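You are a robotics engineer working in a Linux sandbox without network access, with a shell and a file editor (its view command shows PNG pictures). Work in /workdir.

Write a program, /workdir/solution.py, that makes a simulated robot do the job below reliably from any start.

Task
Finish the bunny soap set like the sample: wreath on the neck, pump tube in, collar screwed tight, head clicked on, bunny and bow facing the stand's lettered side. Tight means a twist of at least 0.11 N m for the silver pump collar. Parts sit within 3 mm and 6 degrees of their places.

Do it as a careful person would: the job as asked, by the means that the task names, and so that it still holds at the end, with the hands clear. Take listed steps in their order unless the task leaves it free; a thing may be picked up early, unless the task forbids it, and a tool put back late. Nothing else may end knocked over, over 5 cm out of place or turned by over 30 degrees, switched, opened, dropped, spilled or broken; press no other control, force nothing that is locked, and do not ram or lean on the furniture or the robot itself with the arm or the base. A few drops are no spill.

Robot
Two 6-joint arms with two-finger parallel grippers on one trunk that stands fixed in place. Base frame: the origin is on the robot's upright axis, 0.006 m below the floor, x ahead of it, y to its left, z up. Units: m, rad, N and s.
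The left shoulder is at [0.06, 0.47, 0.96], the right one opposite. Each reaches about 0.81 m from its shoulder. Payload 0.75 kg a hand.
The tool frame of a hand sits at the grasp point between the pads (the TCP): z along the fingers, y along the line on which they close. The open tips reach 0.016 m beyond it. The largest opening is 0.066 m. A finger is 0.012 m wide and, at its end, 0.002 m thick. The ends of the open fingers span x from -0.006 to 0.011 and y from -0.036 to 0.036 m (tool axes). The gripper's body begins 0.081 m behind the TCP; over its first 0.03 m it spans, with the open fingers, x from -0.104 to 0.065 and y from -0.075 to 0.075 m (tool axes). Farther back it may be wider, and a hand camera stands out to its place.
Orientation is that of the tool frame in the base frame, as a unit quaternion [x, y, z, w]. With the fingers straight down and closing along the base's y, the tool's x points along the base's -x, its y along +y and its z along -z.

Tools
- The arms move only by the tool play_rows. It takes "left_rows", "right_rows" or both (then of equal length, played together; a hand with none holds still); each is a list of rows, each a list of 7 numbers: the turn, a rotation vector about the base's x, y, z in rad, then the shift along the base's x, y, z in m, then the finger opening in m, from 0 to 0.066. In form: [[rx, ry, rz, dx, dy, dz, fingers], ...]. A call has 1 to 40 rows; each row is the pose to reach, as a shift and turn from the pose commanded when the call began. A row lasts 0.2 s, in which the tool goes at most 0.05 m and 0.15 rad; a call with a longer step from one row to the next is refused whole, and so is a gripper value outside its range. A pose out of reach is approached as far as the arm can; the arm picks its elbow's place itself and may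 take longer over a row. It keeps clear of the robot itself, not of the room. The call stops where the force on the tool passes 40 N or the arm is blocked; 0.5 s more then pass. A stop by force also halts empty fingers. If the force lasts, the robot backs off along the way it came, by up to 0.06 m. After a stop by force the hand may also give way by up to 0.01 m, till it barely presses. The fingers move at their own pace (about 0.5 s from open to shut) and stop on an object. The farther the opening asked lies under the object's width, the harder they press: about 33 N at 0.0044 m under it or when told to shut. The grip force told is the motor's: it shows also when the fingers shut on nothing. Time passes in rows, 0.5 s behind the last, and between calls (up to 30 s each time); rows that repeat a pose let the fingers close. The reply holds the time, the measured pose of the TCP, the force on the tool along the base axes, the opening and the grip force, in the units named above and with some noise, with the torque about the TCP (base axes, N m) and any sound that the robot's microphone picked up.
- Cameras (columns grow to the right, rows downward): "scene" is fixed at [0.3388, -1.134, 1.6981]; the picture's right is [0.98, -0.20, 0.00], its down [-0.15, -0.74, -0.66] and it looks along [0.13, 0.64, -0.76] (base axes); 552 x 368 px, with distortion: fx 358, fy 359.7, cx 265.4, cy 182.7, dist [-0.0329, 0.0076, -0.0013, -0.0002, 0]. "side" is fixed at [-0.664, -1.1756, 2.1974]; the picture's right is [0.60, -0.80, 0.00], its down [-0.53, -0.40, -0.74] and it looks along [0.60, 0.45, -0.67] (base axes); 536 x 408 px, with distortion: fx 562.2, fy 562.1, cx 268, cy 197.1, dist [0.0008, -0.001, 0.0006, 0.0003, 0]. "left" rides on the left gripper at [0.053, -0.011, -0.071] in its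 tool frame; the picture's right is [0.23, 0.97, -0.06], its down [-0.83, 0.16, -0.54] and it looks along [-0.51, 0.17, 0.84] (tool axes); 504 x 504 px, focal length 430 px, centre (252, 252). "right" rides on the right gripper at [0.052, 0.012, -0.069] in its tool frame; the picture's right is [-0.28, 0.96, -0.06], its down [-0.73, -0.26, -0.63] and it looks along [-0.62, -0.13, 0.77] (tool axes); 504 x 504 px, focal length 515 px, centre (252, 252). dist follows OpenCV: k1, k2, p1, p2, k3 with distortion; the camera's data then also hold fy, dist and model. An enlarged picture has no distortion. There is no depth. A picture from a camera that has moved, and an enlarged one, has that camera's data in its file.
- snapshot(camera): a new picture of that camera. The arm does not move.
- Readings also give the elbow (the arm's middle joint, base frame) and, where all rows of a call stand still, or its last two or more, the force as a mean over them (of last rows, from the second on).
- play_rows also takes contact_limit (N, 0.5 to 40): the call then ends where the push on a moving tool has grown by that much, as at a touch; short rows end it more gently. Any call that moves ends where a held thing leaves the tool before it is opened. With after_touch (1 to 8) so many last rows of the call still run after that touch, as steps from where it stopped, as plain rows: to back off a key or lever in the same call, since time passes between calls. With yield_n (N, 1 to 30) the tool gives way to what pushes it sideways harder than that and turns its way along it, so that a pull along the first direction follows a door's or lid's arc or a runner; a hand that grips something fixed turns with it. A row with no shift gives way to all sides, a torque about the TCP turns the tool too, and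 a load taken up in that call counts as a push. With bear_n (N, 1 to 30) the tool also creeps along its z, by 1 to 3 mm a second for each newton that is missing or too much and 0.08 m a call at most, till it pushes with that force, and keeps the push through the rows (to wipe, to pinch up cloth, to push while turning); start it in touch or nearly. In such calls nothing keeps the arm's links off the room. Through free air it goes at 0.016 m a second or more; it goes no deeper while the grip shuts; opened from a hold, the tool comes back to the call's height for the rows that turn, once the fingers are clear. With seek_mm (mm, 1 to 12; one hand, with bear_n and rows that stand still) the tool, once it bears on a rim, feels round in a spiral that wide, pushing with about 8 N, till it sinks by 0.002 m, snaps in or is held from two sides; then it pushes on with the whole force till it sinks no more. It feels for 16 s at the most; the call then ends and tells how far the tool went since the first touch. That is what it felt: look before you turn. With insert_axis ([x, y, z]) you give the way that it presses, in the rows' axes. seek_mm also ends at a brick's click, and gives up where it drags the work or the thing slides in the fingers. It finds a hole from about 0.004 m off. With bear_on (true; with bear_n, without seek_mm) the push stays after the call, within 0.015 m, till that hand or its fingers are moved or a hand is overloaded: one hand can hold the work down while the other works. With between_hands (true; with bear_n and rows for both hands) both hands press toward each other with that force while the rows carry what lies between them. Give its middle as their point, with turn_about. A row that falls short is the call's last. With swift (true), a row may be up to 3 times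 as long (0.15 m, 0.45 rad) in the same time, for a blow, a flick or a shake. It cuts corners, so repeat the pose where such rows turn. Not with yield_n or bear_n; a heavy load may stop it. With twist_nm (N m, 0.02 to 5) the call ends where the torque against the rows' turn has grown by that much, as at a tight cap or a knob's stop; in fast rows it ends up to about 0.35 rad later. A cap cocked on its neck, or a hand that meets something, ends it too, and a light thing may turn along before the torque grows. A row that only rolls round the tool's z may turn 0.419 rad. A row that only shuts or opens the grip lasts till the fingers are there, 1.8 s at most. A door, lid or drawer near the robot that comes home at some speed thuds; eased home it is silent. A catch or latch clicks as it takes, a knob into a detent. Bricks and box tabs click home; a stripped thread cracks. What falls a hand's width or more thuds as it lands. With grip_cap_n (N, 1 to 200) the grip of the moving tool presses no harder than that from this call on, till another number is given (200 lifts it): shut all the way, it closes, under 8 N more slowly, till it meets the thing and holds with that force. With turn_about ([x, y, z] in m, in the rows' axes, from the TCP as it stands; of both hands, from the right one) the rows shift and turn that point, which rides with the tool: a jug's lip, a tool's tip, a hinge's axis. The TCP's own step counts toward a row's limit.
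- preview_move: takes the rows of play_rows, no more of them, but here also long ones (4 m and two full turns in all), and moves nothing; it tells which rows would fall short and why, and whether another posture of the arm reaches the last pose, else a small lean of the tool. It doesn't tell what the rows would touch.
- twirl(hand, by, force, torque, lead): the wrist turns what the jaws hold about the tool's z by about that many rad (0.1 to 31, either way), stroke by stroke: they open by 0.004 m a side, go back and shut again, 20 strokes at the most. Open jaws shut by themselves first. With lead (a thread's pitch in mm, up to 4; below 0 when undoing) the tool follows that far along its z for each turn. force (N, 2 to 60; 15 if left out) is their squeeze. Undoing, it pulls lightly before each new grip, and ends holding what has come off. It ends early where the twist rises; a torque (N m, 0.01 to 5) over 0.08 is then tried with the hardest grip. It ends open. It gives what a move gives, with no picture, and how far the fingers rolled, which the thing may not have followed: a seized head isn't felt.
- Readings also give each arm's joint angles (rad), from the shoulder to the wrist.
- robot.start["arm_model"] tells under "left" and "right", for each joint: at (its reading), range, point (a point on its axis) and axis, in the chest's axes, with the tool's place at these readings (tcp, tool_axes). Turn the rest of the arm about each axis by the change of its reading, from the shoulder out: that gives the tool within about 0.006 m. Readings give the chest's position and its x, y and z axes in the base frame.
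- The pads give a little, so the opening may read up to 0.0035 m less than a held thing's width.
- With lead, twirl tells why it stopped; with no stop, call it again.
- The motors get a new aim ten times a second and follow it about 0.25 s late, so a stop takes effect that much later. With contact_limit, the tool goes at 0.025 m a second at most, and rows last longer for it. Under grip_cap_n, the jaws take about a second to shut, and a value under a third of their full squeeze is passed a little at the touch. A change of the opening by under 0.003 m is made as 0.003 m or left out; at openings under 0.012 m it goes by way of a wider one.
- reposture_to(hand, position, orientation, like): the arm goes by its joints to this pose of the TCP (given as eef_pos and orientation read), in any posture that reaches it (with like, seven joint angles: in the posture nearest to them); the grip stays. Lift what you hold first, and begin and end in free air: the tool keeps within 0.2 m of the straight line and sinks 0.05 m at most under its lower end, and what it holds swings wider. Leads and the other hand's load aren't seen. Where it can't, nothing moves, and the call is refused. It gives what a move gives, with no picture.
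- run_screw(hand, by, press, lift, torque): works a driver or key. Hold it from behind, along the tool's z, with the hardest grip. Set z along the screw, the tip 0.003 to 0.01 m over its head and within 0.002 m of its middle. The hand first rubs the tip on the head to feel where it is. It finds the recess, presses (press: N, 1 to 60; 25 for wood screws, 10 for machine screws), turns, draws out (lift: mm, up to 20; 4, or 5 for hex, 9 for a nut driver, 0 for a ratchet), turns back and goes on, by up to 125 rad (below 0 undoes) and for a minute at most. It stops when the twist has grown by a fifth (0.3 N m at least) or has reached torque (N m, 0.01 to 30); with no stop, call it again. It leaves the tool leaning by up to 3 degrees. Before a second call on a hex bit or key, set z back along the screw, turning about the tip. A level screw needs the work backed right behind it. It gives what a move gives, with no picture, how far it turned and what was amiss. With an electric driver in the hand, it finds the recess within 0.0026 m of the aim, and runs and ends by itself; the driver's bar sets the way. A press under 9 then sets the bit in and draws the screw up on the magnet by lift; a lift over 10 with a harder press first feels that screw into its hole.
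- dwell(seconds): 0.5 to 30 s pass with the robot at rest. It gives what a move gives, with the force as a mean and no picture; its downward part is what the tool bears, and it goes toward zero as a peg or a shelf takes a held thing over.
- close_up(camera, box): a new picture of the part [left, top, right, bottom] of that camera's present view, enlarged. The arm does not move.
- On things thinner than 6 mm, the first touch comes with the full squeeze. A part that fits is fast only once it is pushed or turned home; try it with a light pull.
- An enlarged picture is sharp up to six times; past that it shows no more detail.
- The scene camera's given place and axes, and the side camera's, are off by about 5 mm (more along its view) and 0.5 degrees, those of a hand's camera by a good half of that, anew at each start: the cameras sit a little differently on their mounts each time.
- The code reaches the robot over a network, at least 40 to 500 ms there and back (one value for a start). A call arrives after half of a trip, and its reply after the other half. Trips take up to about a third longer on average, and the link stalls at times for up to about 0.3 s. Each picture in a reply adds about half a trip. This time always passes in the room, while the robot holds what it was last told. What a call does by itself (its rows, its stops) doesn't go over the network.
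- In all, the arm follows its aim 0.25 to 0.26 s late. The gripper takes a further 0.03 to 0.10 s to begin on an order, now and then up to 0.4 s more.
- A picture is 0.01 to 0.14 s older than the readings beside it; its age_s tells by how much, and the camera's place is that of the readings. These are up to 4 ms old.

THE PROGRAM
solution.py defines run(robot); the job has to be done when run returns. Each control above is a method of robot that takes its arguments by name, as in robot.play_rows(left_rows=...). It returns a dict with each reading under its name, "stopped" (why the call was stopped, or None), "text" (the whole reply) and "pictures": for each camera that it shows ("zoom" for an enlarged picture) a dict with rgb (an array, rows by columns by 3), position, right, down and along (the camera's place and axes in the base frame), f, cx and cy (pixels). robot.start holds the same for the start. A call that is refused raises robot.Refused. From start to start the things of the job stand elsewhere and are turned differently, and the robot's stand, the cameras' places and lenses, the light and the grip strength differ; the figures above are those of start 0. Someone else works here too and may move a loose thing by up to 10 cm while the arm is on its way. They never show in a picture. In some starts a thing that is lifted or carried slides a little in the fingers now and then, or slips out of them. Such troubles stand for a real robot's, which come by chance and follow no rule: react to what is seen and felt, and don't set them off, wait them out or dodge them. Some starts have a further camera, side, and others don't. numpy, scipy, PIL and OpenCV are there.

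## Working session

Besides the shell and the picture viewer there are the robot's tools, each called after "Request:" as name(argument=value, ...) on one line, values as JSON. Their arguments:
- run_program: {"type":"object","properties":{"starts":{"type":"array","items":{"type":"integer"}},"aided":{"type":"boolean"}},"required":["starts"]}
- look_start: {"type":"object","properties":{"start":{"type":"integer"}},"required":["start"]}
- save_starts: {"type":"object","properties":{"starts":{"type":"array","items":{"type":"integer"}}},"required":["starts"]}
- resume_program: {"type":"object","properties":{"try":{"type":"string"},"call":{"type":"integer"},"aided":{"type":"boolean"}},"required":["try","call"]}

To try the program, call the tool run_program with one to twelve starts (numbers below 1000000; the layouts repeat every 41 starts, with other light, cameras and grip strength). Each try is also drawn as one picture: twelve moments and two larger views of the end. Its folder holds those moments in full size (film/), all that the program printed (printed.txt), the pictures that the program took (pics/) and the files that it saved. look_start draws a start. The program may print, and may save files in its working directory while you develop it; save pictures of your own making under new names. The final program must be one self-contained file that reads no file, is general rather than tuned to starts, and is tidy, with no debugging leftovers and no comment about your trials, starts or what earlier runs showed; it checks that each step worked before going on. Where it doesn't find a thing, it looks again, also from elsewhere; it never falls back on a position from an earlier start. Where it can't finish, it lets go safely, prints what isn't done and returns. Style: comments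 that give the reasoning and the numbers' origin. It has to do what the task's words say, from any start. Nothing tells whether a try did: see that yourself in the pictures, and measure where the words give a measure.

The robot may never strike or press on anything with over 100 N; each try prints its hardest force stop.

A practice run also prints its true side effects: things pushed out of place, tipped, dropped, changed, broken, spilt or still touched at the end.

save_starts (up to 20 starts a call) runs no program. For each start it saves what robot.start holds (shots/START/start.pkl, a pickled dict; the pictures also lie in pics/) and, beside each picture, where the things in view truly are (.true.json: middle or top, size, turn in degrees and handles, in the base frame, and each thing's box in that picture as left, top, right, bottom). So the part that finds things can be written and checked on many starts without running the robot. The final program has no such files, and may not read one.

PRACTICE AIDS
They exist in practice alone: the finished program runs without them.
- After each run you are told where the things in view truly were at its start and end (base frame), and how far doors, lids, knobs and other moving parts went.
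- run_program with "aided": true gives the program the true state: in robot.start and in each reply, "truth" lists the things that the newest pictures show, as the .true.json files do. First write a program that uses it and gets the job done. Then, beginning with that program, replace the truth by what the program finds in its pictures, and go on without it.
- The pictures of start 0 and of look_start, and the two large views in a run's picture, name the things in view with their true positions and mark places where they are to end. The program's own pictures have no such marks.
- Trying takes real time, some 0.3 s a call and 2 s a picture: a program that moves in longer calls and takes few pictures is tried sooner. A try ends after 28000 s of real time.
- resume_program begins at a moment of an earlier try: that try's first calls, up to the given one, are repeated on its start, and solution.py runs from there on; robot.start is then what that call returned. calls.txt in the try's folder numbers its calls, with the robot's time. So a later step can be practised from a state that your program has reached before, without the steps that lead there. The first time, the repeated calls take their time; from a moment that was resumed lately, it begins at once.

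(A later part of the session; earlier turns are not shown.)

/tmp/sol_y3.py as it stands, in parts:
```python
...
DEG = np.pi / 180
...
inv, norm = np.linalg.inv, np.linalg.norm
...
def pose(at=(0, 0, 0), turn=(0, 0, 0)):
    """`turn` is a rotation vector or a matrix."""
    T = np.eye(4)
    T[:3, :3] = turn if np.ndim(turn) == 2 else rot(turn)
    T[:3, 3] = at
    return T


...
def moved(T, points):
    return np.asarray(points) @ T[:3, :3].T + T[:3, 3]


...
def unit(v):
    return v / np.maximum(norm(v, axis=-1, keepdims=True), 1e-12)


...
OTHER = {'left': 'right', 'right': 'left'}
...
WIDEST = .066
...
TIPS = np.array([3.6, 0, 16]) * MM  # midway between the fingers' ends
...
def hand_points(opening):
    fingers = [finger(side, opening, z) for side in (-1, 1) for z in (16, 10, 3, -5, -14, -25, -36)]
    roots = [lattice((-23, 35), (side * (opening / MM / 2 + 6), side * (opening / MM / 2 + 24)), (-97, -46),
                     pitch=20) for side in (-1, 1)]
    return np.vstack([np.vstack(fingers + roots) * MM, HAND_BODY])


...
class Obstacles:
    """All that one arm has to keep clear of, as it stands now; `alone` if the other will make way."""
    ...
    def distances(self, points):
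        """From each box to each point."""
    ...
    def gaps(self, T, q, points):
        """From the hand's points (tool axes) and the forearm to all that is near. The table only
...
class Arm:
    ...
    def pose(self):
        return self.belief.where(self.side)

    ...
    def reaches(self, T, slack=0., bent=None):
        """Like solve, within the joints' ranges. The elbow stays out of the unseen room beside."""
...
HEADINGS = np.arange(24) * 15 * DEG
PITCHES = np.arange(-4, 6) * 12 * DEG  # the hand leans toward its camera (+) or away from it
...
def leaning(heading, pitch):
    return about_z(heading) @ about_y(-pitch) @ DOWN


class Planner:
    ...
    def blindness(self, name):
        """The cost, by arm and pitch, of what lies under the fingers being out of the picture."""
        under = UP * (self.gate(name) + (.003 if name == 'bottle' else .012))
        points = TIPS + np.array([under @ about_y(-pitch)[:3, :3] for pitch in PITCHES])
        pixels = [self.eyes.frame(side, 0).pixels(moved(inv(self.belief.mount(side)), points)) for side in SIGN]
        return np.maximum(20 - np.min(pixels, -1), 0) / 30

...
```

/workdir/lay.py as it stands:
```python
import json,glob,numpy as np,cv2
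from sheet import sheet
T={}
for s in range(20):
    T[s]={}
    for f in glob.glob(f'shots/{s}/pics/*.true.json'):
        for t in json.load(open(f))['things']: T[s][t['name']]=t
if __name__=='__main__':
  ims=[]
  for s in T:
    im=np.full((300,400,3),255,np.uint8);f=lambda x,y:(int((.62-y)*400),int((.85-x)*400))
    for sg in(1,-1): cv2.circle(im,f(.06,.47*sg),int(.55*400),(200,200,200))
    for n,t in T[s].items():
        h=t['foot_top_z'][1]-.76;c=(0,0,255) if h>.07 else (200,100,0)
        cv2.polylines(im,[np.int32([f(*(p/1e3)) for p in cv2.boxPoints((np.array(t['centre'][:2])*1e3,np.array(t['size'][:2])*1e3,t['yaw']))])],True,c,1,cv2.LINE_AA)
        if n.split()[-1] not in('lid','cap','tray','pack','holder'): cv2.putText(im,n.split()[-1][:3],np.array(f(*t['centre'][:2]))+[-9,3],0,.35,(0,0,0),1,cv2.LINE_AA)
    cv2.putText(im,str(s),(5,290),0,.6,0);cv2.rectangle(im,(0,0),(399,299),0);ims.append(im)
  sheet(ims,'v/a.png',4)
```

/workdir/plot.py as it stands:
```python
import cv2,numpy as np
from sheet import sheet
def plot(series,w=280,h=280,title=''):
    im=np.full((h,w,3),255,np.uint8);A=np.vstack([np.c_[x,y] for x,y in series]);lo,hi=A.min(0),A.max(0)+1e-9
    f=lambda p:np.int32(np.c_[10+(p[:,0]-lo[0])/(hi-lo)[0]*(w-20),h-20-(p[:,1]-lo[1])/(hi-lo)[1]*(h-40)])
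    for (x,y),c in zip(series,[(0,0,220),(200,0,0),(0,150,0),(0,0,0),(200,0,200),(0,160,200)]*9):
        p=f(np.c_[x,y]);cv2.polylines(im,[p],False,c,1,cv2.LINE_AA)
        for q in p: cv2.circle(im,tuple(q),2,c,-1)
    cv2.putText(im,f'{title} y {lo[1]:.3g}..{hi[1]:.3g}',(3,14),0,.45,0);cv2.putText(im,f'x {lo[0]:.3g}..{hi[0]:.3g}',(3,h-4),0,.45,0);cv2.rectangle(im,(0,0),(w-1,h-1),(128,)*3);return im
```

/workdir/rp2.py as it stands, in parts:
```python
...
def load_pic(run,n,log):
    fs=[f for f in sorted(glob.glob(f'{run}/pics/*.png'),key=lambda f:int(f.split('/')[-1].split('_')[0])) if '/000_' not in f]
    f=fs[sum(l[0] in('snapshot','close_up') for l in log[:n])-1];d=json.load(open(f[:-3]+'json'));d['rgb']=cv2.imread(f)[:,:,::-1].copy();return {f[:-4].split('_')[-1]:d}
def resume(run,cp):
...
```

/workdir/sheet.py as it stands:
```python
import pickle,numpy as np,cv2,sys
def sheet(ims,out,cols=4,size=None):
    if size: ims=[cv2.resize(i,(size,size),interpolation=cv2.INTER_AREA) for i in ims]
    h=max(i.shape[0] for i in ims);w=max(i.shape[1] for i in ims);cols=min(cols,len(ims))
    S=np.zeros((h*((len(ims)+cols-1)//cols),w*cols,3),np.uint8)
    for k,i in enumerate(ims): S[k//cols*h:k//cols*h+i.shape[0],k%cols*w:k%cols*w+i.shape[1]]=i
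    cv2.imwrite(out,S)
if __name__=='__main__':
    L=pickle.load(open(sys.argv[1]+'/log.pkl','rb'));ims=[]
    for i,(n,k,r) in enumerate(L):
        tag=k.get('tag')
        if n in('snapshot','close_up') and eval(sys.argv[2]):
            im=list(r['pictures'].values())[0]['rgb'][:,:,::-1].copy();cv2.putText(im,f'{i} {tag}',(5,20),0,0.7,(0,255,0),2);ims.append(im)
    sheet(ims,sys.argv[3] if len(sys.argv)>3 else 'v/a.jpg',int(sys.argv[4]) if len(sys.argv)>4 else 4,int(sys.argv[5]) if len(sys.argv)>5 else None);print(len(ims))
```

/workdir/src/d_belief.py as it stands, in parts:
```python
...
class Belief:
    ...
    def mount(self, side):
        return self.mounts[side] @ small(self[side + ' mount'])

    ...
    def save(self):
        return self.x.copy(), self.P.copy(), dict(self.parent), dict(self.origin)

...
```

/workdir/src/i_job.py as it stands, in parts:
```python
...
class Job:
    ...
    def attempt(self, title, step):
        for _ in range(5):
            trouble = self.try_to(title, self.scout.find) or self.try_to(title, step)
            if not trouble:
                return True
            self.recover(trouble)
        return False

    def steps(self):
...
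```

```bash
cd /workdir && awk '$1>=358 && $1<=392' runs/032_start41/dev.txt | grep -v "^[0-9]* step" | cut -c1-170; echo ...; awk '$1>=444 && $1<=470' runs/032_start41/dev.txt | grep -v "^[0-9]* step" | cut -c1-170; cat runs/032_start41/printed.txt | head
```

```text
358 . l [395.7  86.6 903.6] F 0 -1 2 T 0.05 o 28.4 0  
359 . l [396.5  85.8 927.4] F 0 -1 -4 T 0.0 o 28.4 0  
360 fit bottle 0.69 chi 0 0.1d 0.2mm
360 fit wreath 0.57 chi 1 0.1d 0.3mm
360 fit tube 0.59 chi 0 0.2d 0.1mm
360 fit collar 0.79 chi 0 0.4d 0.0mm
360 fit bow 0.74 chi 0 0.4d 0.6mm
360 < error (bow False) = (0.9351 0.4645)
360 < error (bow False) = (0.9351 0.4645)
360 DONE bow on ('bottle', 0.396, 0.081, 0.765, 46.0, 0) ('bow', 0.398, 0.08, 0.888, 46.0, 0)
360 CHECKPOINT head_on
360 < choose (head bottle None) = (right/h345/p36/t0/c3.0 bottle)
360 > grasp (right head right/h345/p36/t0/c3.0)
361 . r [ 325.7 -360.2 1057. ] F 2 2 2 T 0.02 o 28.7 0  
362 . l [ 395.7   81.6 1053.7] F 0 -2 -4 T 0.0 o 28.4 0  
363 . l [ 321.2  360.7 1060.3] F -4 2 -5 T 0.0 o 28.4 0  
364 . l [ 323.6  362.5 1058.2] F -1 0 2 T 0.01 o 28.4 0  
365 . r [ 359.3 -264.9  830.5] F -5 -2 2 T 0.11 o 28.7 0  
366 . r [ 360.1 -263.7  830.2] F -3 -1 2 T 0.11 o 28.7 0  
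367 fit head 0.61 chi 2 0.3d 1.6mm
368 . r [ 359.7 -264.1  817. ] F -4 -3 2 T 0.1 o 28.7 0  
369 . r [ 359.5 -263.8  809.8] F -4 -2 2 T 0.12 o 28.7 0  
370 fit head 0.69 chi 1 0.7d 0.3mm
370 trim 0.5 0 0.5 q3 2.06
371 . r [ 359.8 -262.6  802.4] F -5 -2 2 T 0.06 o 28.7 0  
372 . r [ 361.8 -262.7  796.2] F -3 -1 2 T 0.08 o 28.7 0  
373 . r [ 360.4 -262.1  792.1] F 1 1 2 T 0.12 o 28.7 0  
373 < sink ([ 361.5 -266.8  787.1]) = -0.0004936
374 . r [ 360.2 -262.5  791.6] F 0 0 3 T -0.1 o 20.6 7 {'grip_cap_n': 6} 
375 . r [ 360.2 -262.5  791.6] F 0 0 4 T -0.06 o 20.0 16 {'grip_cap_n': 15} 
376 . r [ 357.4 -264.2  826.6] F -1 0 -4 T -0.11 o 20.3 15  
377 fit head 0.65 chi 0 0.6d 0.4mm
377 > place (right head bottle 0)
378 . r [396.7  69.4 968.3] F -4 -11 -3 T 0.04 o 20.3 15  
379 . r [396.9  72.5 969.1] F -2 -3 0 T -0.01 o 20.3 15  
380 fit head 0.64 chi 0 0.2d 0.1mm
381 > recover (no camera gets a view)
382 . r [ 395.4   72.4 1042.3] F -6 -12 -5 T 0.03 o 20.3 15  
383 . r [ 322.7 -359.7 1148.4] F -4 -1 -5 T 0.01 o 20.3 15  
384 . r [ 325.  -360.8 1146.5] F -5 -1 -4 T 0.02 o 20.3 15  
384 < choose (head bottle right/h345/p36/t0/c3.0) = (right/h345/p36/t0/c2.8 bottle)
384 > place (right head bottle 0)
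385 . r [396.4  69.9 960.7] F -6 -11 -2 T -0.02 o 20.3 15  
386 . r [398.5  70.6 966.2] F -1 -1 -3 T 0.02 o 20.3 15  
387 fit head 0.62 chi 0 0.0d 0.0mm
388 > recover (no camera gets a view)
389 . r [ 397.9   69.7 1047.2] F -6 -13 -5 T 0.04 o 20.3 15  
390 . r [ 323.4 -357.6 1146.7] F -4 -2 -5 T 0.04 o 20.0 15  
391 . r [ 325.4 -362.  1146.4] F -5 -1 -4 T 0.0 o 20.0 15  
391 < choose (head bottle right/h345/p36/t0/c3.0) = (right/h345/p36/t0/c2.8 bottle)
391 > place (right head bottle 0)
392 . r [397.9  67.9 965. ] F -5 -9 0 T -0.05 o 20.0 15  
...
444 . l [382.2   3.5 786. ] F -1 3 2 T -0.02 o 20.0 15 {'grip_cap_n': 15} 
445 . l [381.3   4.7 813.4] F 1 -2 -4 T -0.03 o 20.0 16  
446 fit head 0.55 chi 1 1.8d 0.5mm
446 > place (left head [480. 160.] 19)
447 . l [382.8   0.6 921.3] F -2 3 -3 T 0.0 o 20.0 16  
448 . l [466.2 169.2 918. ] F 8 -4 0 T -0.03 o 20.0 15  
449 . l [474.9 165.1 828. ] F 1 0 2 T -0.06 o 20.0 16  
450 fit head 0.57 chi 0 0.4d 0.1mm
451 . l [475.6 164.7 799.9] F -2 1 2 T -0.07 o 20.0 16  
452 . l [474.1 164.6 792.1] F -5 3 2 T -0.04 o 20.0 16  
453 fit head 0.53 chi 0 0.7d 0.1mm
453 trim 1.2 0 1.2 q3 1.45
454 . l [475.2 163.8 786.7] F -6 3 2 T 0.03 o 20.0 16  
454 < sink ([480.2 159.4 786.3]) = 0.0005747
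454 < sink ([480.2 159.4 786.3]) = 0.0005747
454 > release (left None)
455 . l [475.1 163.4 786.7] F 2 -3 1 T -0.04 o 27.0 0  
456 . l [474.6 163.7 809.7] F 1 0 -4 T 0.06 o 27.0 0  
457 fit head 0.71 chi 6 6.9d 1.8mm
457 > recover (None)
458 . r [ 325.  -360.8 1065.1] F -2 0 -3 T -0.03 o 27.8 0  
459 . l [ 478.4  162.  1069.2] F -10 5 -5 T 0.06 o 27.0 0  
460 . l [ 317.2  362.2 1058.1] F 5 -2 2 T -0.02 o 27.0 0  
461 . l [ 323.6  364.  1054.3] F -5 1 -2 T 0.01 o 27.0 0  
463 . r [331.  -19.8 965.1] F -3 -6 -1 T 0.03 o 27.8 0  
464 . r [331.3 -18.9 963.9] F 6 8 0 T -0.03 o 27.8 0  
465 . r [330.7 -20.4 963.7] F -2 -2 -2 T -0.02 o 65.8 0  
465 < view ([400.9  79.4 854.5] (sample stand bottle holder tube wreath soap bow collar head) 0.8727) = right
466    TRUE marble soap stand [0.512, 0.01, 0.773] -104.0 0 [0.765, 0.78]
466    TRUE small bunny bottle [0.396, 0.081, 0.824] 46.0 0 [0.765, 0.883]
466    TRUE paper rose wreath [0.396, 0.08, 0.868] 92.0 0 [0.863, 0.873]
466    TRUE white pump tube [0.396, 0.081, 0.847] 130.0 0 [0.777, 0.918]
466    TRUE purple satin bow [0.398, 0.08, 0.894] 47.0 0 [0.888, 0.9]
466    TRUE oval guest soap [0.418, -0.035, 0.775] 36.0 0 [0.765, 0.784]
466    TRUE silver pump collar [0.396, 0.081, 0.88] -180.0 0 [0.873, 0.888]
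466    TRUE silver pump head [0.475, 0.149, 0.774] -83.0 0 [0.765, 0.782]
466 wall 1163.820731163025 cpu 148.83480637399998 MB 344
head on: no camera gets a view
head on: no camera gets a view
head on: no camera gets a view
head on: no camera gets a view
head on: no camera gets a view
Not done: head on, head clicked, soap on the stand, bottle on the stand, all parts in their places
```

```bash
cd /workdir && cat lib.py | head -20; cat > t15.py <<'E'
import rp2;from rp2 import *
rp2.say=lambda *a:None
job,log=resume('runs/032_start41','head_on');B=job.belief
def v(point, ignore, slant, azimuth=None, distance=.17):
    self=job.planner
    pickle.dump((B.save(),),open('/tmp/st.pkl','wb'))
    p=load_pic('runs/032_start41',381,log);cv2.imwrite('v/a.jpg',list(p.values())[0]['rgb'][:,:,::-1])
    print(point,ignore)
    options = []
    for arm in [arm for arm in self.arms.values() if not arm.load]:
        eye = self.belief.mount(arm.side)[:3, 3]
        ray = unit(TIPS - eye)
        obstacles = Obstacles(self.belief, arm.side, alone=not self.arms[OTHER[arm.side]].load)
        for heading, pitch, farther in itertools.product(HEADINGS, PITCHES, (1, 1.4, 2)):
            T = pose(point) @ leaning(heading, pitch) @ pose(-eye - ray * distance * farther)
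            q, along = arm.reaches(T, bent=1), T[:3, :3] @ ray
            if q is not None:
                toward = np.arctan2(along[1], along[0]) if azimuth is None else azimuth
                cost = 4 * norm(along - leaning(toward, slant)[:3, 2]) + farther + .15 * norm(q - arm.q)
                options.append((cost, arm, obstacles, T, q, moved(T, eye),heading,pitch,farther))
    things, points = Obstacles(self.belief, 'left', ignore), hand_points(WIDEST)
    print(len(options))
    for c, arm, obstacles, T, q, eye,h,p,f in sorted(options, key=lambda option: option[0])[:25]:
        sight = np.linspace(point, eye, 25)
        print(round(c,1),round(h/DEG),round(p/DEG),f,np.array([things.distances(sight[4:]).min(),obstacles.other.query(sight)[0].min(),obstacles.other.query(sight)[0].argmin()/1e3,obstacles.gaps(T, q, points).min()])*1e3)
    print(self.blindness('head'))
    sys.exit()
job.scout.view=v
job.attempt(*job.steps()[6])
E
OMP_NUM_THREADS=1 python3 t15.py
```

```text
import os;os.environ['OMP_NUM_THREADS']='1'
import glob,pickle,sys,time
for f in sorted(glob.glob('/workdir/src/[a-z]_*.py')): exec(compile(open(f).read(),f,'exec'))
np.set_printoptions(precision=1,suppress=True,linewidth=200)
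from sheet import sheet
from plot import plot
[0.4 0.1 0.9] ['bottle', 'wreath', 'tube', 'collar', 'bow', 'head']
245
1.4 300 24 1 [208.1   9.    3.  -21.8]
1.4 315 24 1 [206.5   9.9   3.  -20.1]
1.4 285 24 1 [201.5   9.7   3.  -15. ]
1.4 330 24 1 [203.9   8.9  17.  -22.7]
1.4 270 24 1 [190.2  11.9   3.  -12.9]
1.5 345 24 1 [200.7   5.   11.  -23.6]
1.5 255 24 1 [178.3  12.9   3.  -15.6]
1.5 0 24 1 [197.3   3.9  12.  -23.1]
1.5 240 24 1 [170.3  14.2   3.  -15.9]
1.5 15 24 1 [193.9   3.8  16.  -22.6]
1.6 225 24 1 [169.2  16.2   3.  -15.2]
1.6 30 24 1 [190.7   3.3  16.  -22.1]
1.7 300 24 1.4 [210.1   8.7   2.   30.4]
1.8 300 36 1 [204.9  13.5   2.   -5. ]
1.8 315 36 1 [192.1  13.9   2.  -21.7]
1.8 315 24 1.4 [217.3   9.6   2.    9.6]
1.8 285 24 1.4 [201.5   9.4   2.   40.9]
1.8 285 36 1 [191.8  14.    2.    5. ]
1.8 330 36 1 [184.   15.1   2.  -22.3]
1.8 330 24 1.4 [211.1   8.4  12.    0.2]
1.8 270 36 1 [173.1  15.3   2.    4.6]
1.8 270 24 1.4 [190.2  11.5   2.   42.9]
1.8 345 36 1 [180.8  16.7   2.  -21.7]
1.9 255 36 1 [154.1  17.1   2.    4. ]
1.9 345 24 1.4 [208.7   6.2   8.  -14.2]
[[0.  0.  0.  0.  0.  0.  0.  0.  0.  0. ]
 [0.  0.  0.  0.  0.  0.  0.  0.5 1.1 1.5]]
```

View /workdir/v/a.jpg

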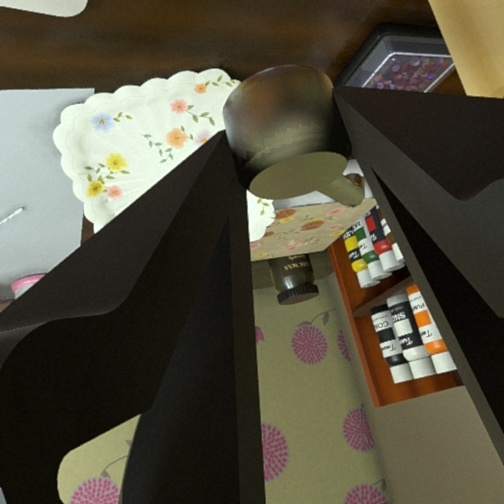

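```bash
cd /workdir && cat tr.py; for r in runs/0{27,28,29,30,32}_*; do grep -B7 "recover (the .* not to be seen" $r/dev.txt | awk -v r=$r '/fit/{a[$1]=a[$1]" "$3":"$4"/"$6} /recover/{print r,$1,$5,a[$1]}'; done; cat jumps.py | head -20
```

```text
# tr.py run from to names...: true poses whenever they change
import pickle,sys,numpy as np
d=pickle.load(open(sys.argv[1]+'/log.pkl','rb'));T={}
for k,r in enumerate([d['start']]+[l[2] for l in d['log']]):
    for t in r.get('truth') or []:
        n=t['name'].split()[-1]
        if t['name'] in('soap dispenser bottle','paint bottle') or n not in sys.argv[4:]: continue
        v=np.r_[np.array(t['centre'][:2])*1e3,t['foot_top_z'][0]*1e3,t['yaw'],t['tilt']]
        if n not in T or abs(v-T[n]).max()>1.5:
            T[n]=v
            if int(sys.argv[2])<=k<=int(sys.argv[3]): print(k,n,*v.round().astype(int),end='; ')
print()
runs/027_start43 145 collar  collar:0.04/1
runs/027_start44 276 bow  bow:0.01/1
runs/027_start49 250 bow  bow:0.03/5
runs/027_start50 336 head  head:0.05/13
runs/027_start52 98 tube 
runs/027_start52 373 head  head:0.04/0
runs/027_start52 402 bottle 
runs/028_start60 32 wreath  wreath:-0.01/1
runs/029_start54 299 bow  bow:0.01/0
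runs/029_start55 62 wreath  wreath:0.03/1
runs/030_start42 32 wreath  wreath:0.04/3
runs/030_start51 387 soap  soap:-0.01/0
runs/030_start60 236 bottle  bottle:0.28/13 wreath:0.13/1 collar:0.33/2
runs/032_start84 159 collar  collar:0.00/4
import pickle,sys,numpy as np
for run in sys.argv[1:]:
    try: d=pickle.load(open(run+'/log.pkl','rb'))
    except Exception: continue
    txt=open(run+'/printed.txt').read()
    L=[l for l in txt.splitlines() if ':' in l and 'force' not in l]
    print(run[5:],[l[:70] for l in L[:4]])
```

```bash
cd /workdir && python3 tr.py runs/030_start60 0 250 bottle; python3 tr.py runs/027_start44 0 290 bow;python3 tr.py runs/027_start49 0 262 bow; python3 tr.py runs/027_start50 0 350 head; python3 tr.py runs/029_start54 0 310 bow; python3 tr.py runs/030_start51 0 400 soap;  python3 tr.py runs/030_start42 0 45 wreath; cat > t16.py <<'E'
import glob,collections,numpy as np
S=collections.defaultdict(list);G=[]
for r in glob.glob('runs/03[02]_*'):
    g=collections.defaultdict(list)
    for l in open(r+'/dev.txt'):
        w=l.split()
        if len(w)>3 and w[1]=='fit' and w[2]!='other' and int(w[0])>45: g[w[0]].append((w[2],float(w[3])))
    for n,v in g.items():
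        if max(s for _,s in v)<.5: print(r[5:],n,v)
        for k,s in v:S[k].append(s)
for k,v in S.items(): print(k,len(v),np.percentile(v,[1,5,25,50,90]).round(2))
E
python3 t16.py
```

```text
0 bottle 540 164 767 -98 0; 88 bottle 539 164 793 -98 1; 90 bottle 539 164 800 -98 1; 91 bottle 366 173 804 37 3; 92 bottle 355 173 804 20 3; 93 bottle 359 176 801 20 0; 95 bottle 360 175 786 20 1; 96 bottle 360 175 775 20 0; 98 bottle 360 175 769 19 0; 99 bottle 359 175 767 19 0; 
0 bow 323 37 763 113 0; 273 bow 306 -11 763 89 0; 274 bow 290 -51 763 67 0; 
0 bow 370 -38 758 115 0; 247 bow 384 -109 758 94 0; 
0 head 346 -206 755 -29 0; 333 head 320 -292 755 -41 0; 
0 bow 282 43 757 -13 0; 297 bow 272 -9 757 -13 0; 298 bow 263 -52 757 -10 0; 
0 soap 345 17 755 -75 0; 385 soap 319 85 755 -72 0; 
0 wreath 339 148 768 -119 0; 30 wreath 387 212 768 -126 0; 
032_start88 411 [('wreath', 0.45), ('collar', 0.48), ('bow', 0.47)]
032_start84 159 [('collar', 0.0)]
032_start84 355 [('wreath', 0.45), ('tube', 0.26), ('collar', 0.4)]
032_start84 358 [('wreath', 0.44), ('tube', 0.37), ('collar', 0.33)]
030_start45 479 [('bottle', 0.48)]
030_start41 80 [('wreath', 0.41)]
030_start42 317 [('wreath', 0.37), ('tube', 0.35), ('collar', 0.4)]
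030_start42 320 [('wreath', 0.37), ('tube', 0.34), ('collar', 0.31)]
030_start51 293 [('wreath', 0.43), ('tube', 0.44), ('collar', 0.32)]
030_start51 296 [('wreath', 0.44), ('tube', 0.49), ('collar', 0.35)]
030_start51 387 [('soap', -0.01)]
030_start51 463 [('bottle', 0.48)]
032_start85 177 [('tube', 0.38)]
030_start56 47 [('bottle', 0.49)]
030_start60 121 [('tube', 0.47)]
030_start60 232 [('bottle', 0.24), ('wreath', 0.19), ('tube', 0.42), ('collar', 0.34)]
030_start60 236 [('bottle', 0.28), ('wreath', 0.13), ('collar', 0.33)]
030_start60 475 [('soap', 0.26)]
032_start87 517 [('bottle', 0.49)]
032_start91 140 [('tube', 0.47)]
032_start91 143 [('tube', 0.48)]
032_start91 150 [('tube', 0.47)]
wreath 722 [0.11 0.26 0.42 0.52 0.64]
bottle 521 [0.25 0.42 0.54 0.63 0.74]
tube 460 [0.14 0.3  0.52 0.6  0.73]
collar 587 [0.08 0.23 0.54 0.68 0.8 ]
bow 358 [0.15 0.27 0.59 0.68 0.79]
head 303 [0.09 0.27 0.62 0.68 0.76]
soap 190 [0.07 0.67 0.79 0.83 0.9 ]
stand 119 [0.52 0.75 0.8  0.84 0.91]
holder 43 [0.14 0.21 0.7  0.8  0.9 ]
sample 35 [0.62 0.64 0.68 0.71 0.82]
```

```bash
cd /workdir && awk '$1>=222 && $1<=252' runs/030_start60/dev.txt | grep -v "^[0-9]* step" | cut -c1-130; cat fits.py; python3 fits.py runs/030_start60 "n in (232,236) and name in ('bottle','collar')" 4 330
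```

```text
222 . l [356.4 174.5 941.9] F 2 0 -5 T -0.01 o 41.8 0  
223 fit bottle 0.47 chi 2 0.4d 0.8mm
223 fit wreath 0.54 chi 1 0.1d 0.5mm
223 fit tube 0.55 chi 1 0.3d 0.2mm
223 fit collar 0.76 chi 1 0.3d 1.2mm
223 < error (collar False) = (0.9195 0.2671)
223 < error (collar False) = (0.9195 0.2671)
223 DONE collar on ('bottle', 0.359, 0.175, 0.767, 19.0, 0) ('collar', 0.359, 0.175, 0.892, 33.0, 0)
223 CHECKPOINT collar_screwed
223 > hold_bottle (right)
223 < bench (left) = (None 1.141)
224 . l [ 330.6  353.8 1060.3] F 5 -3 2 T -0.04 o 41.8 0  
225 . l [ 329.1  354.4 1057.5] F -4 2 -2 T 0.04 o 41.8 0  
226 . r [ 335.3 -367.  1048.7] F 0 1 1 T 0.02 o 66.0 0  
227 . r [ 184.5 -164.1  991.9] F 0 1 3 T 0.03 o 66.0 0  
228 . r [ 183.9 -162.9  991.1] F 0 0 3 T 0.0 o 66.0 0  
229 ! r [ 246.6   14.5 1119.3] F 0 1 2 T 0.01 o 66.0 0 {'hand': 'right', 'position': [0.24786905575246482, 0.013227696501042135, 1
230 . r [291.3 113.4 851.8] F -3 -6 3 T -0.03 o 66.0 0  
231 . r [295.4 117.1 856.4] F -1 -2 -4 T -0.04 o 66.0 0  
232 fit bottle 0.24 chi 19 0.8d 5.4mm
232 fit wreath 0.19 chi 11 0.8d 4.9mm
232 fit tube 0.42 chi 8 0.6d 5.5mm
232 fit collar 0.34 chi 1 0.1d 0.5mm
233 . r [303.2 133.3 864.8] F -4 -6 3 T 0.03 o 66.0 0  
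234 fit bottle 0.23 chi 27 0.4d 2.5mm
234 fit wreath 0.15 chi 9 0.9d 1.7mm
234 fit tube 0.66 chi 0 0.1d 0.2mm
234 fit collar 0.31 chi 1 0.2d 0.5mm
235 . r [313.3 150.7 853.8] F -3 -7 3 T -0.03 o 66.0 0  
236 fit bottle 0.28 chi 13 1.4d 2.5mm
236 fit wreath 0.13 chi 1 0.1d 1.3mm
236 fit collar 0.33 chi 2 0.4d 1.3mm
236 > recover (the bottle is not to be seen where it should be)
237 . l [ 329.7  354.1 1066.7] F -3 1 -4 T 0.07 o 41.8 0  
238 . r [313.5 151.  854. ] F -4 -8 4 T -0.03 o 66.0 0  
239 . r [285.1  88.7 864.3] F 2 5 -6 T -0.03 o 66.0 0  
240 . r [ 226.3   14.4 1124.9] F 3 6 -2 T 0.01 o 66.0 0  
241 . r [ 224.1   14.8 1121.9] F 0 0 2 T 0.02 o 66.0 0  
242 ! r [ 178.3 -164.6  985. ] F 0 0 -4 T -0.02 o 66.0 0 {'hand': 'right', 'position': [0.179658460655952, -0.16222029632265475, 0
243 . r [ 334.3 -364.7 1054.5] F 5 2 2 T 0.01 o 66.0 0  
244 . r [ 332.9 -366.7 1046.8] F 1 0 3 T 0.04 o 66.0 0  
245 . l [ 297.7  216.3 1108.1] F -4 4 -4 T 0.02 o 41.8 0  
246 . l [ 298.3  217.3 1108.7] F 5 -5 2 T -0.01 o 41.8 0  
247 . l [ 298.5  217.5 1108.7] F 4 -5 1 T 0.0 o 65.7 0  
247 < view ([359.5 179.7 851.1] (sample stand bottle holder tube wreath soap bow collar head) 0.3491) = left
251 fit other 0.77 chi 0 0.1d 0.0mm
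251 fit sample 0.80 chi 1 0.2d 1.8mm
251 fit stand 0.88 chi 2 0.2d 1.1mm
251 fit holder 0.85 chi 1 0.1d 0.4mm
251 fit tube 0.50 chi 1 0.3d 0.8mm
251 fit wreath 0.56 chi 1 0.2d 0.9mm
251 fit soap 0.91 chi 1 0.1d 0.3mm
251 fit bow 0.79 chi 0 0.1d 0.1mm
251 fit collar 0.68 chi 1 0.1d 1.0mm
251 fit head 0.78 chi 1 0.4d 0.2mm
251 seek bottle True [358.7 179.7 766.1] 38
251 > hold_bottle (right)
251 < bench (left) = (None 1.14)
252 . l [ 326.  354. 1058.] F -4 1 -2 T 0.0 o 65.7 0  
import pickle,sys,cv2,numpy as np
from sheet import sheet
ims=[]
for n,name,sc,jpg,a,b in pickle.load(open(sys.argv[1]+'/fits.pkl','rb')):
    sc=sc or 0
    if eval(sys.argv[2]):
        im=cv2.imdecode(jpg,1);k=504/len(im);im=cv2.resize(im,(504,504))
        for P,c in((a,(255,128,0)),(b,(0,0,255))):
            for q in (P if P is not None else []): cv2.circle(im,tuple(np.clip(q*16*k,-1e5,1e5).astype(int)),20,c,-1,cv2.LINE_AA,4)
        cv2.putText(im,f'{n} {name} {sc:.2f}',(5,495),0,.9,(0,255,0),2);ims.append(im)
print(len(ims));sheet(ims[-24:],'v/a.jpg',int(sys.argv[3]) if len(sys.argv)>3 else 5,int(sys.argv[4]) if len(sys.argv)>4 else 300)
4
```

View /workdir/v/a.jpg

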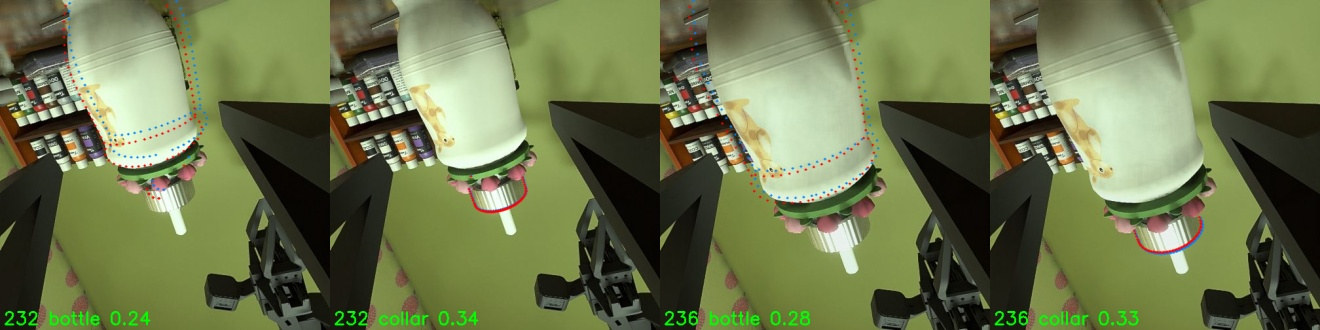

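```bash
cd /workdir && sed -n '/^BULK/,$p' src/b_parts.py; grep -n "TOP *=" src/*.py; grep -n "loosen(" src/*.py | grep -v "def " | cut -c1-150; cat mock2.py | head -80; cat mm.sh
```

```text
BULK = {
    'bottle': [drum(22.2, 0, 26), drum(29.3, 26, 101), drum(12.6, 101, NECK_TOP)],
    'wreath': [drum(29.5, 0, 12)],
    'tube': [drum(12.2, 0, 2), drum(7.4, -30, 16), drum(3.8, -114, 37)],
    'collar': [drum(16.7, 0, 16)],
    'bow': [drum(11.6, 0, 9), (0, -14.5, 21, 4, 4, 0, 14)],
    'head': [drum(11.1, 0, 18), (22, 0, 19, 3, 3, 10, 18)],
    'soap': [(0, 0, 25, 17.7, 17.7, 0, 20)],
    'stand': [(0, 0, 70, 38, 12, 0, STAND_TOP)],
    'holder': [(0, 0, 20, 20, 1, 0, HOLDER_TOP), (0, 0, 34, 34, 1, 0, 4)],
    'sample': [(0, 0, 75, 43, 1, 0, 38), (33, 0, 25, 18, 18, 0, 51), drum(30, 0, 177, -33),
               (-18, 0, 27, 12, 12, 0, 201)],
}


def finger(side, opening, z, extra=0.):
    """A finger's cross-section at the tool's z (mm): a wedge, 10 by 1.5 mm at its tip."""
    back = (16 - z) / 30
    return [(x, side * (opening / MM / 2 + y), z)
            for x in (-1.4 - 10.5 * back - extra, 8.6 + 5.7 * back + extra)
            for y in (2.9 * back - extra, 1.5 + min(13.8 * back, 22) + extra)]


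def finger_shape(opening):
    """The outer 30 mm of both fingers. Their roots only serve to hide the cut."""
    return Shape([(Hull(finger(side, opening, a, extra), finger(side, opening, b, extra)), weight)
                  for side in (-1, 1) for a, b, extra, weight in [(16, -14, 0, 1), (-13, -40, 1, 0)]])
src/b_parts.py:18:STAND_TOP, PLINTH, NECK_TOP, HOLDER_TOP = 16., 22., 126., 120.
src/d_belief.py:127:        self.loosen(name, sigma)
src/h_scout.py:69:            self.belief.loosen(arm.side + ' mount', spread(0, 0, doubt / 3, doubt))
src/i_job.py:42:        self.belief.loosen(name, spread(0, 1, shift, 0))
src/i_job.py:44:            self.belief.loosen(rider, spread(.2, 1, .25, .1))
src/i_job.py:54:            self.belief.loosen(name, sigma, arm.pose @ pose(TIPS))
src/i_job.py:92:        belief.loosen(name, spread(1.5, 3, 1, .7), arm.pose @ pose(TIPS))
src/i_job.py:146:            belief.loosen(onto, spread(0, 1, 1.5, 0))  # it gives way as a part goes in
src/i_job.py:189:                belief.loosen(name, spread(2, 3, 1.5, 2))
src/i_job.py:267:        belief.loosen('bottle', spread(0, 2, 1.5, 0))
src/i_job.py:310:            belief.loosen('collar', spread(1, 0, .5, 3))
src/i_job.py:311:            belief.loosen('tube', spread(1, 0, .7, .3))
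src/i_job.py:312:            belief.loosen('wreath', spread(0, 5, .3, 0))
"""ideal kinematics, no vision: planning test. usage: mock2.py layouts..."""
from lib import *
import traceback,json
from lay import T as TR
exec(compile(open('dev.py').read(),'dev.py','exec'))
checkpoint=lambda *a:None
class Mock:
    class Refused(Exception): pass
    def __init__(s,st):
        s.start=pickle.load(open(f'/workdir/shots/{st}/start.pkl','rb'));s.start['truth']=list(TR[st].values());s.n=0;s.bent={h:1 for h in SIGN}
        s.T={h:Posture(s.start,h).read for h in SIGN};s.o={h:.066 for h in SIGN}
    def reply(s):
        r=dict(stopped=None,text='',heard='snap');s.n+=1
        for h,T in s.T.items():
            q=inverse(h,T,s.bent[h]);assert q is not None
            r.update({h+'_eef_pos':T[:3,3].tolist(),h+'_orientation':Rotation.from_matrix(T[:3,:3]).as_quat(),h+'_opening':s.o[h],h+'_gripper_force':0,h+'_contact_force':[0,0,0],h+'_wrist_torque':[0,0,0],h+'_joint angles':np.insert(q,2,0)})
        return r
    def play_rows(s,**k):
        for h in SIGN:
            if h+'_rows' in k:
                assert 0<len(k[h+'_rows'])<=40;json.dumps(k);w=np.array(k[h+'_rows'][-1]);s.T[h]=stepped(s.T[h],w[:6])
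                if w[6]: s.o[h]=w[6]
                elif k.get('grip_cap_n') in (6,20): s.o[h]-=.008 if s.o[h]<.066 else .006
        return s.reply()
    def reposture_to(s,hand,like,**k): q=np.delete(like,2);s.T[hand]=forward(hand,q);s.bent[hand]=np.sign(q[4]);return s.reply()
Eyes.look=lambda s,side,*n:list(n);Eyes.take=Eyes.close_up=Eyes.measure=Eyes.measure_fingers=lambda *a,**k:1;Eyes.bunny=lambda *a:0.
_st=Job.stroke
def st(s,arm): _st(s,arm);B=s.belief;B.put('collar','bottle',lambda:B.up(114.9));return True
Job.stroke=st
_er=Job.error;Job.error=lambda s,n,fast=True:(0,0) if n=='head' else _er(s,n,fast)
def rec(s,t): raise t
Job.recover=rec;Arm.PLAY=Arm.PLAY*0
for lay in map(int,sys.argv[1:]):
    out=[]
    def say(*a):
        if a[0]=='>' and a[1]=='place': out.append(a[2].split()[1]+':'+DEV['mv']+('' if a[2].split()[2] in('bottle','stand') else '->T'))
        if a[1:2]==('choose',): m=a[4].split()[0][1:].split('/');DEV['mv']=m[0][0]+m[2][1:]+m[4]
        if a[1:2]==('bench',): out.append('B')
    m=Mock(lay%20);job=Job(m);B=job.belief;t=TR[lay%20]['marble soap stand'];B.x[0]=t['size'][0]/.14;B.x[1]=t['foot_top_z'][0];t0=time.time()
    if lay>=20:
        rng=np.random.default_rng(lay);d=rng.uniform(-.03,.03,2);m.start['truth']=[dict(t,centre=np.array(t['centre'][:2])+d,yaw=t['yaw']+(rng.uniform(0,360) if short(t) in('bottle','bow') else 180*rng.integers(2)*(short(t)!='sample'))) for t in m.start['truth']]
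    try:
        aided_survey(job)
        for title,step in job.steps(): job.attempt(title,step)
        for a in job.arms.values(): a.park()
    except Trouble as e: out.append('FAIL '+str(e)+' '+'>'.join(f.name for f in traceback.extract_tb(e.__traceback__)[4:] if f.name not in('w','<lambda>','attempt')))
    print(lay,m.n,f'{time.time()-t0:.0f}s',*out,flush=True)
#!/bin/bash
( python3 mock2.py $(seq $1 2 $2) & python3 mock2.py $(seq $(($1+1)) 2 $2); wait ) 2>&1 | grep -v "^[a-z ']*:" | sort -n
```

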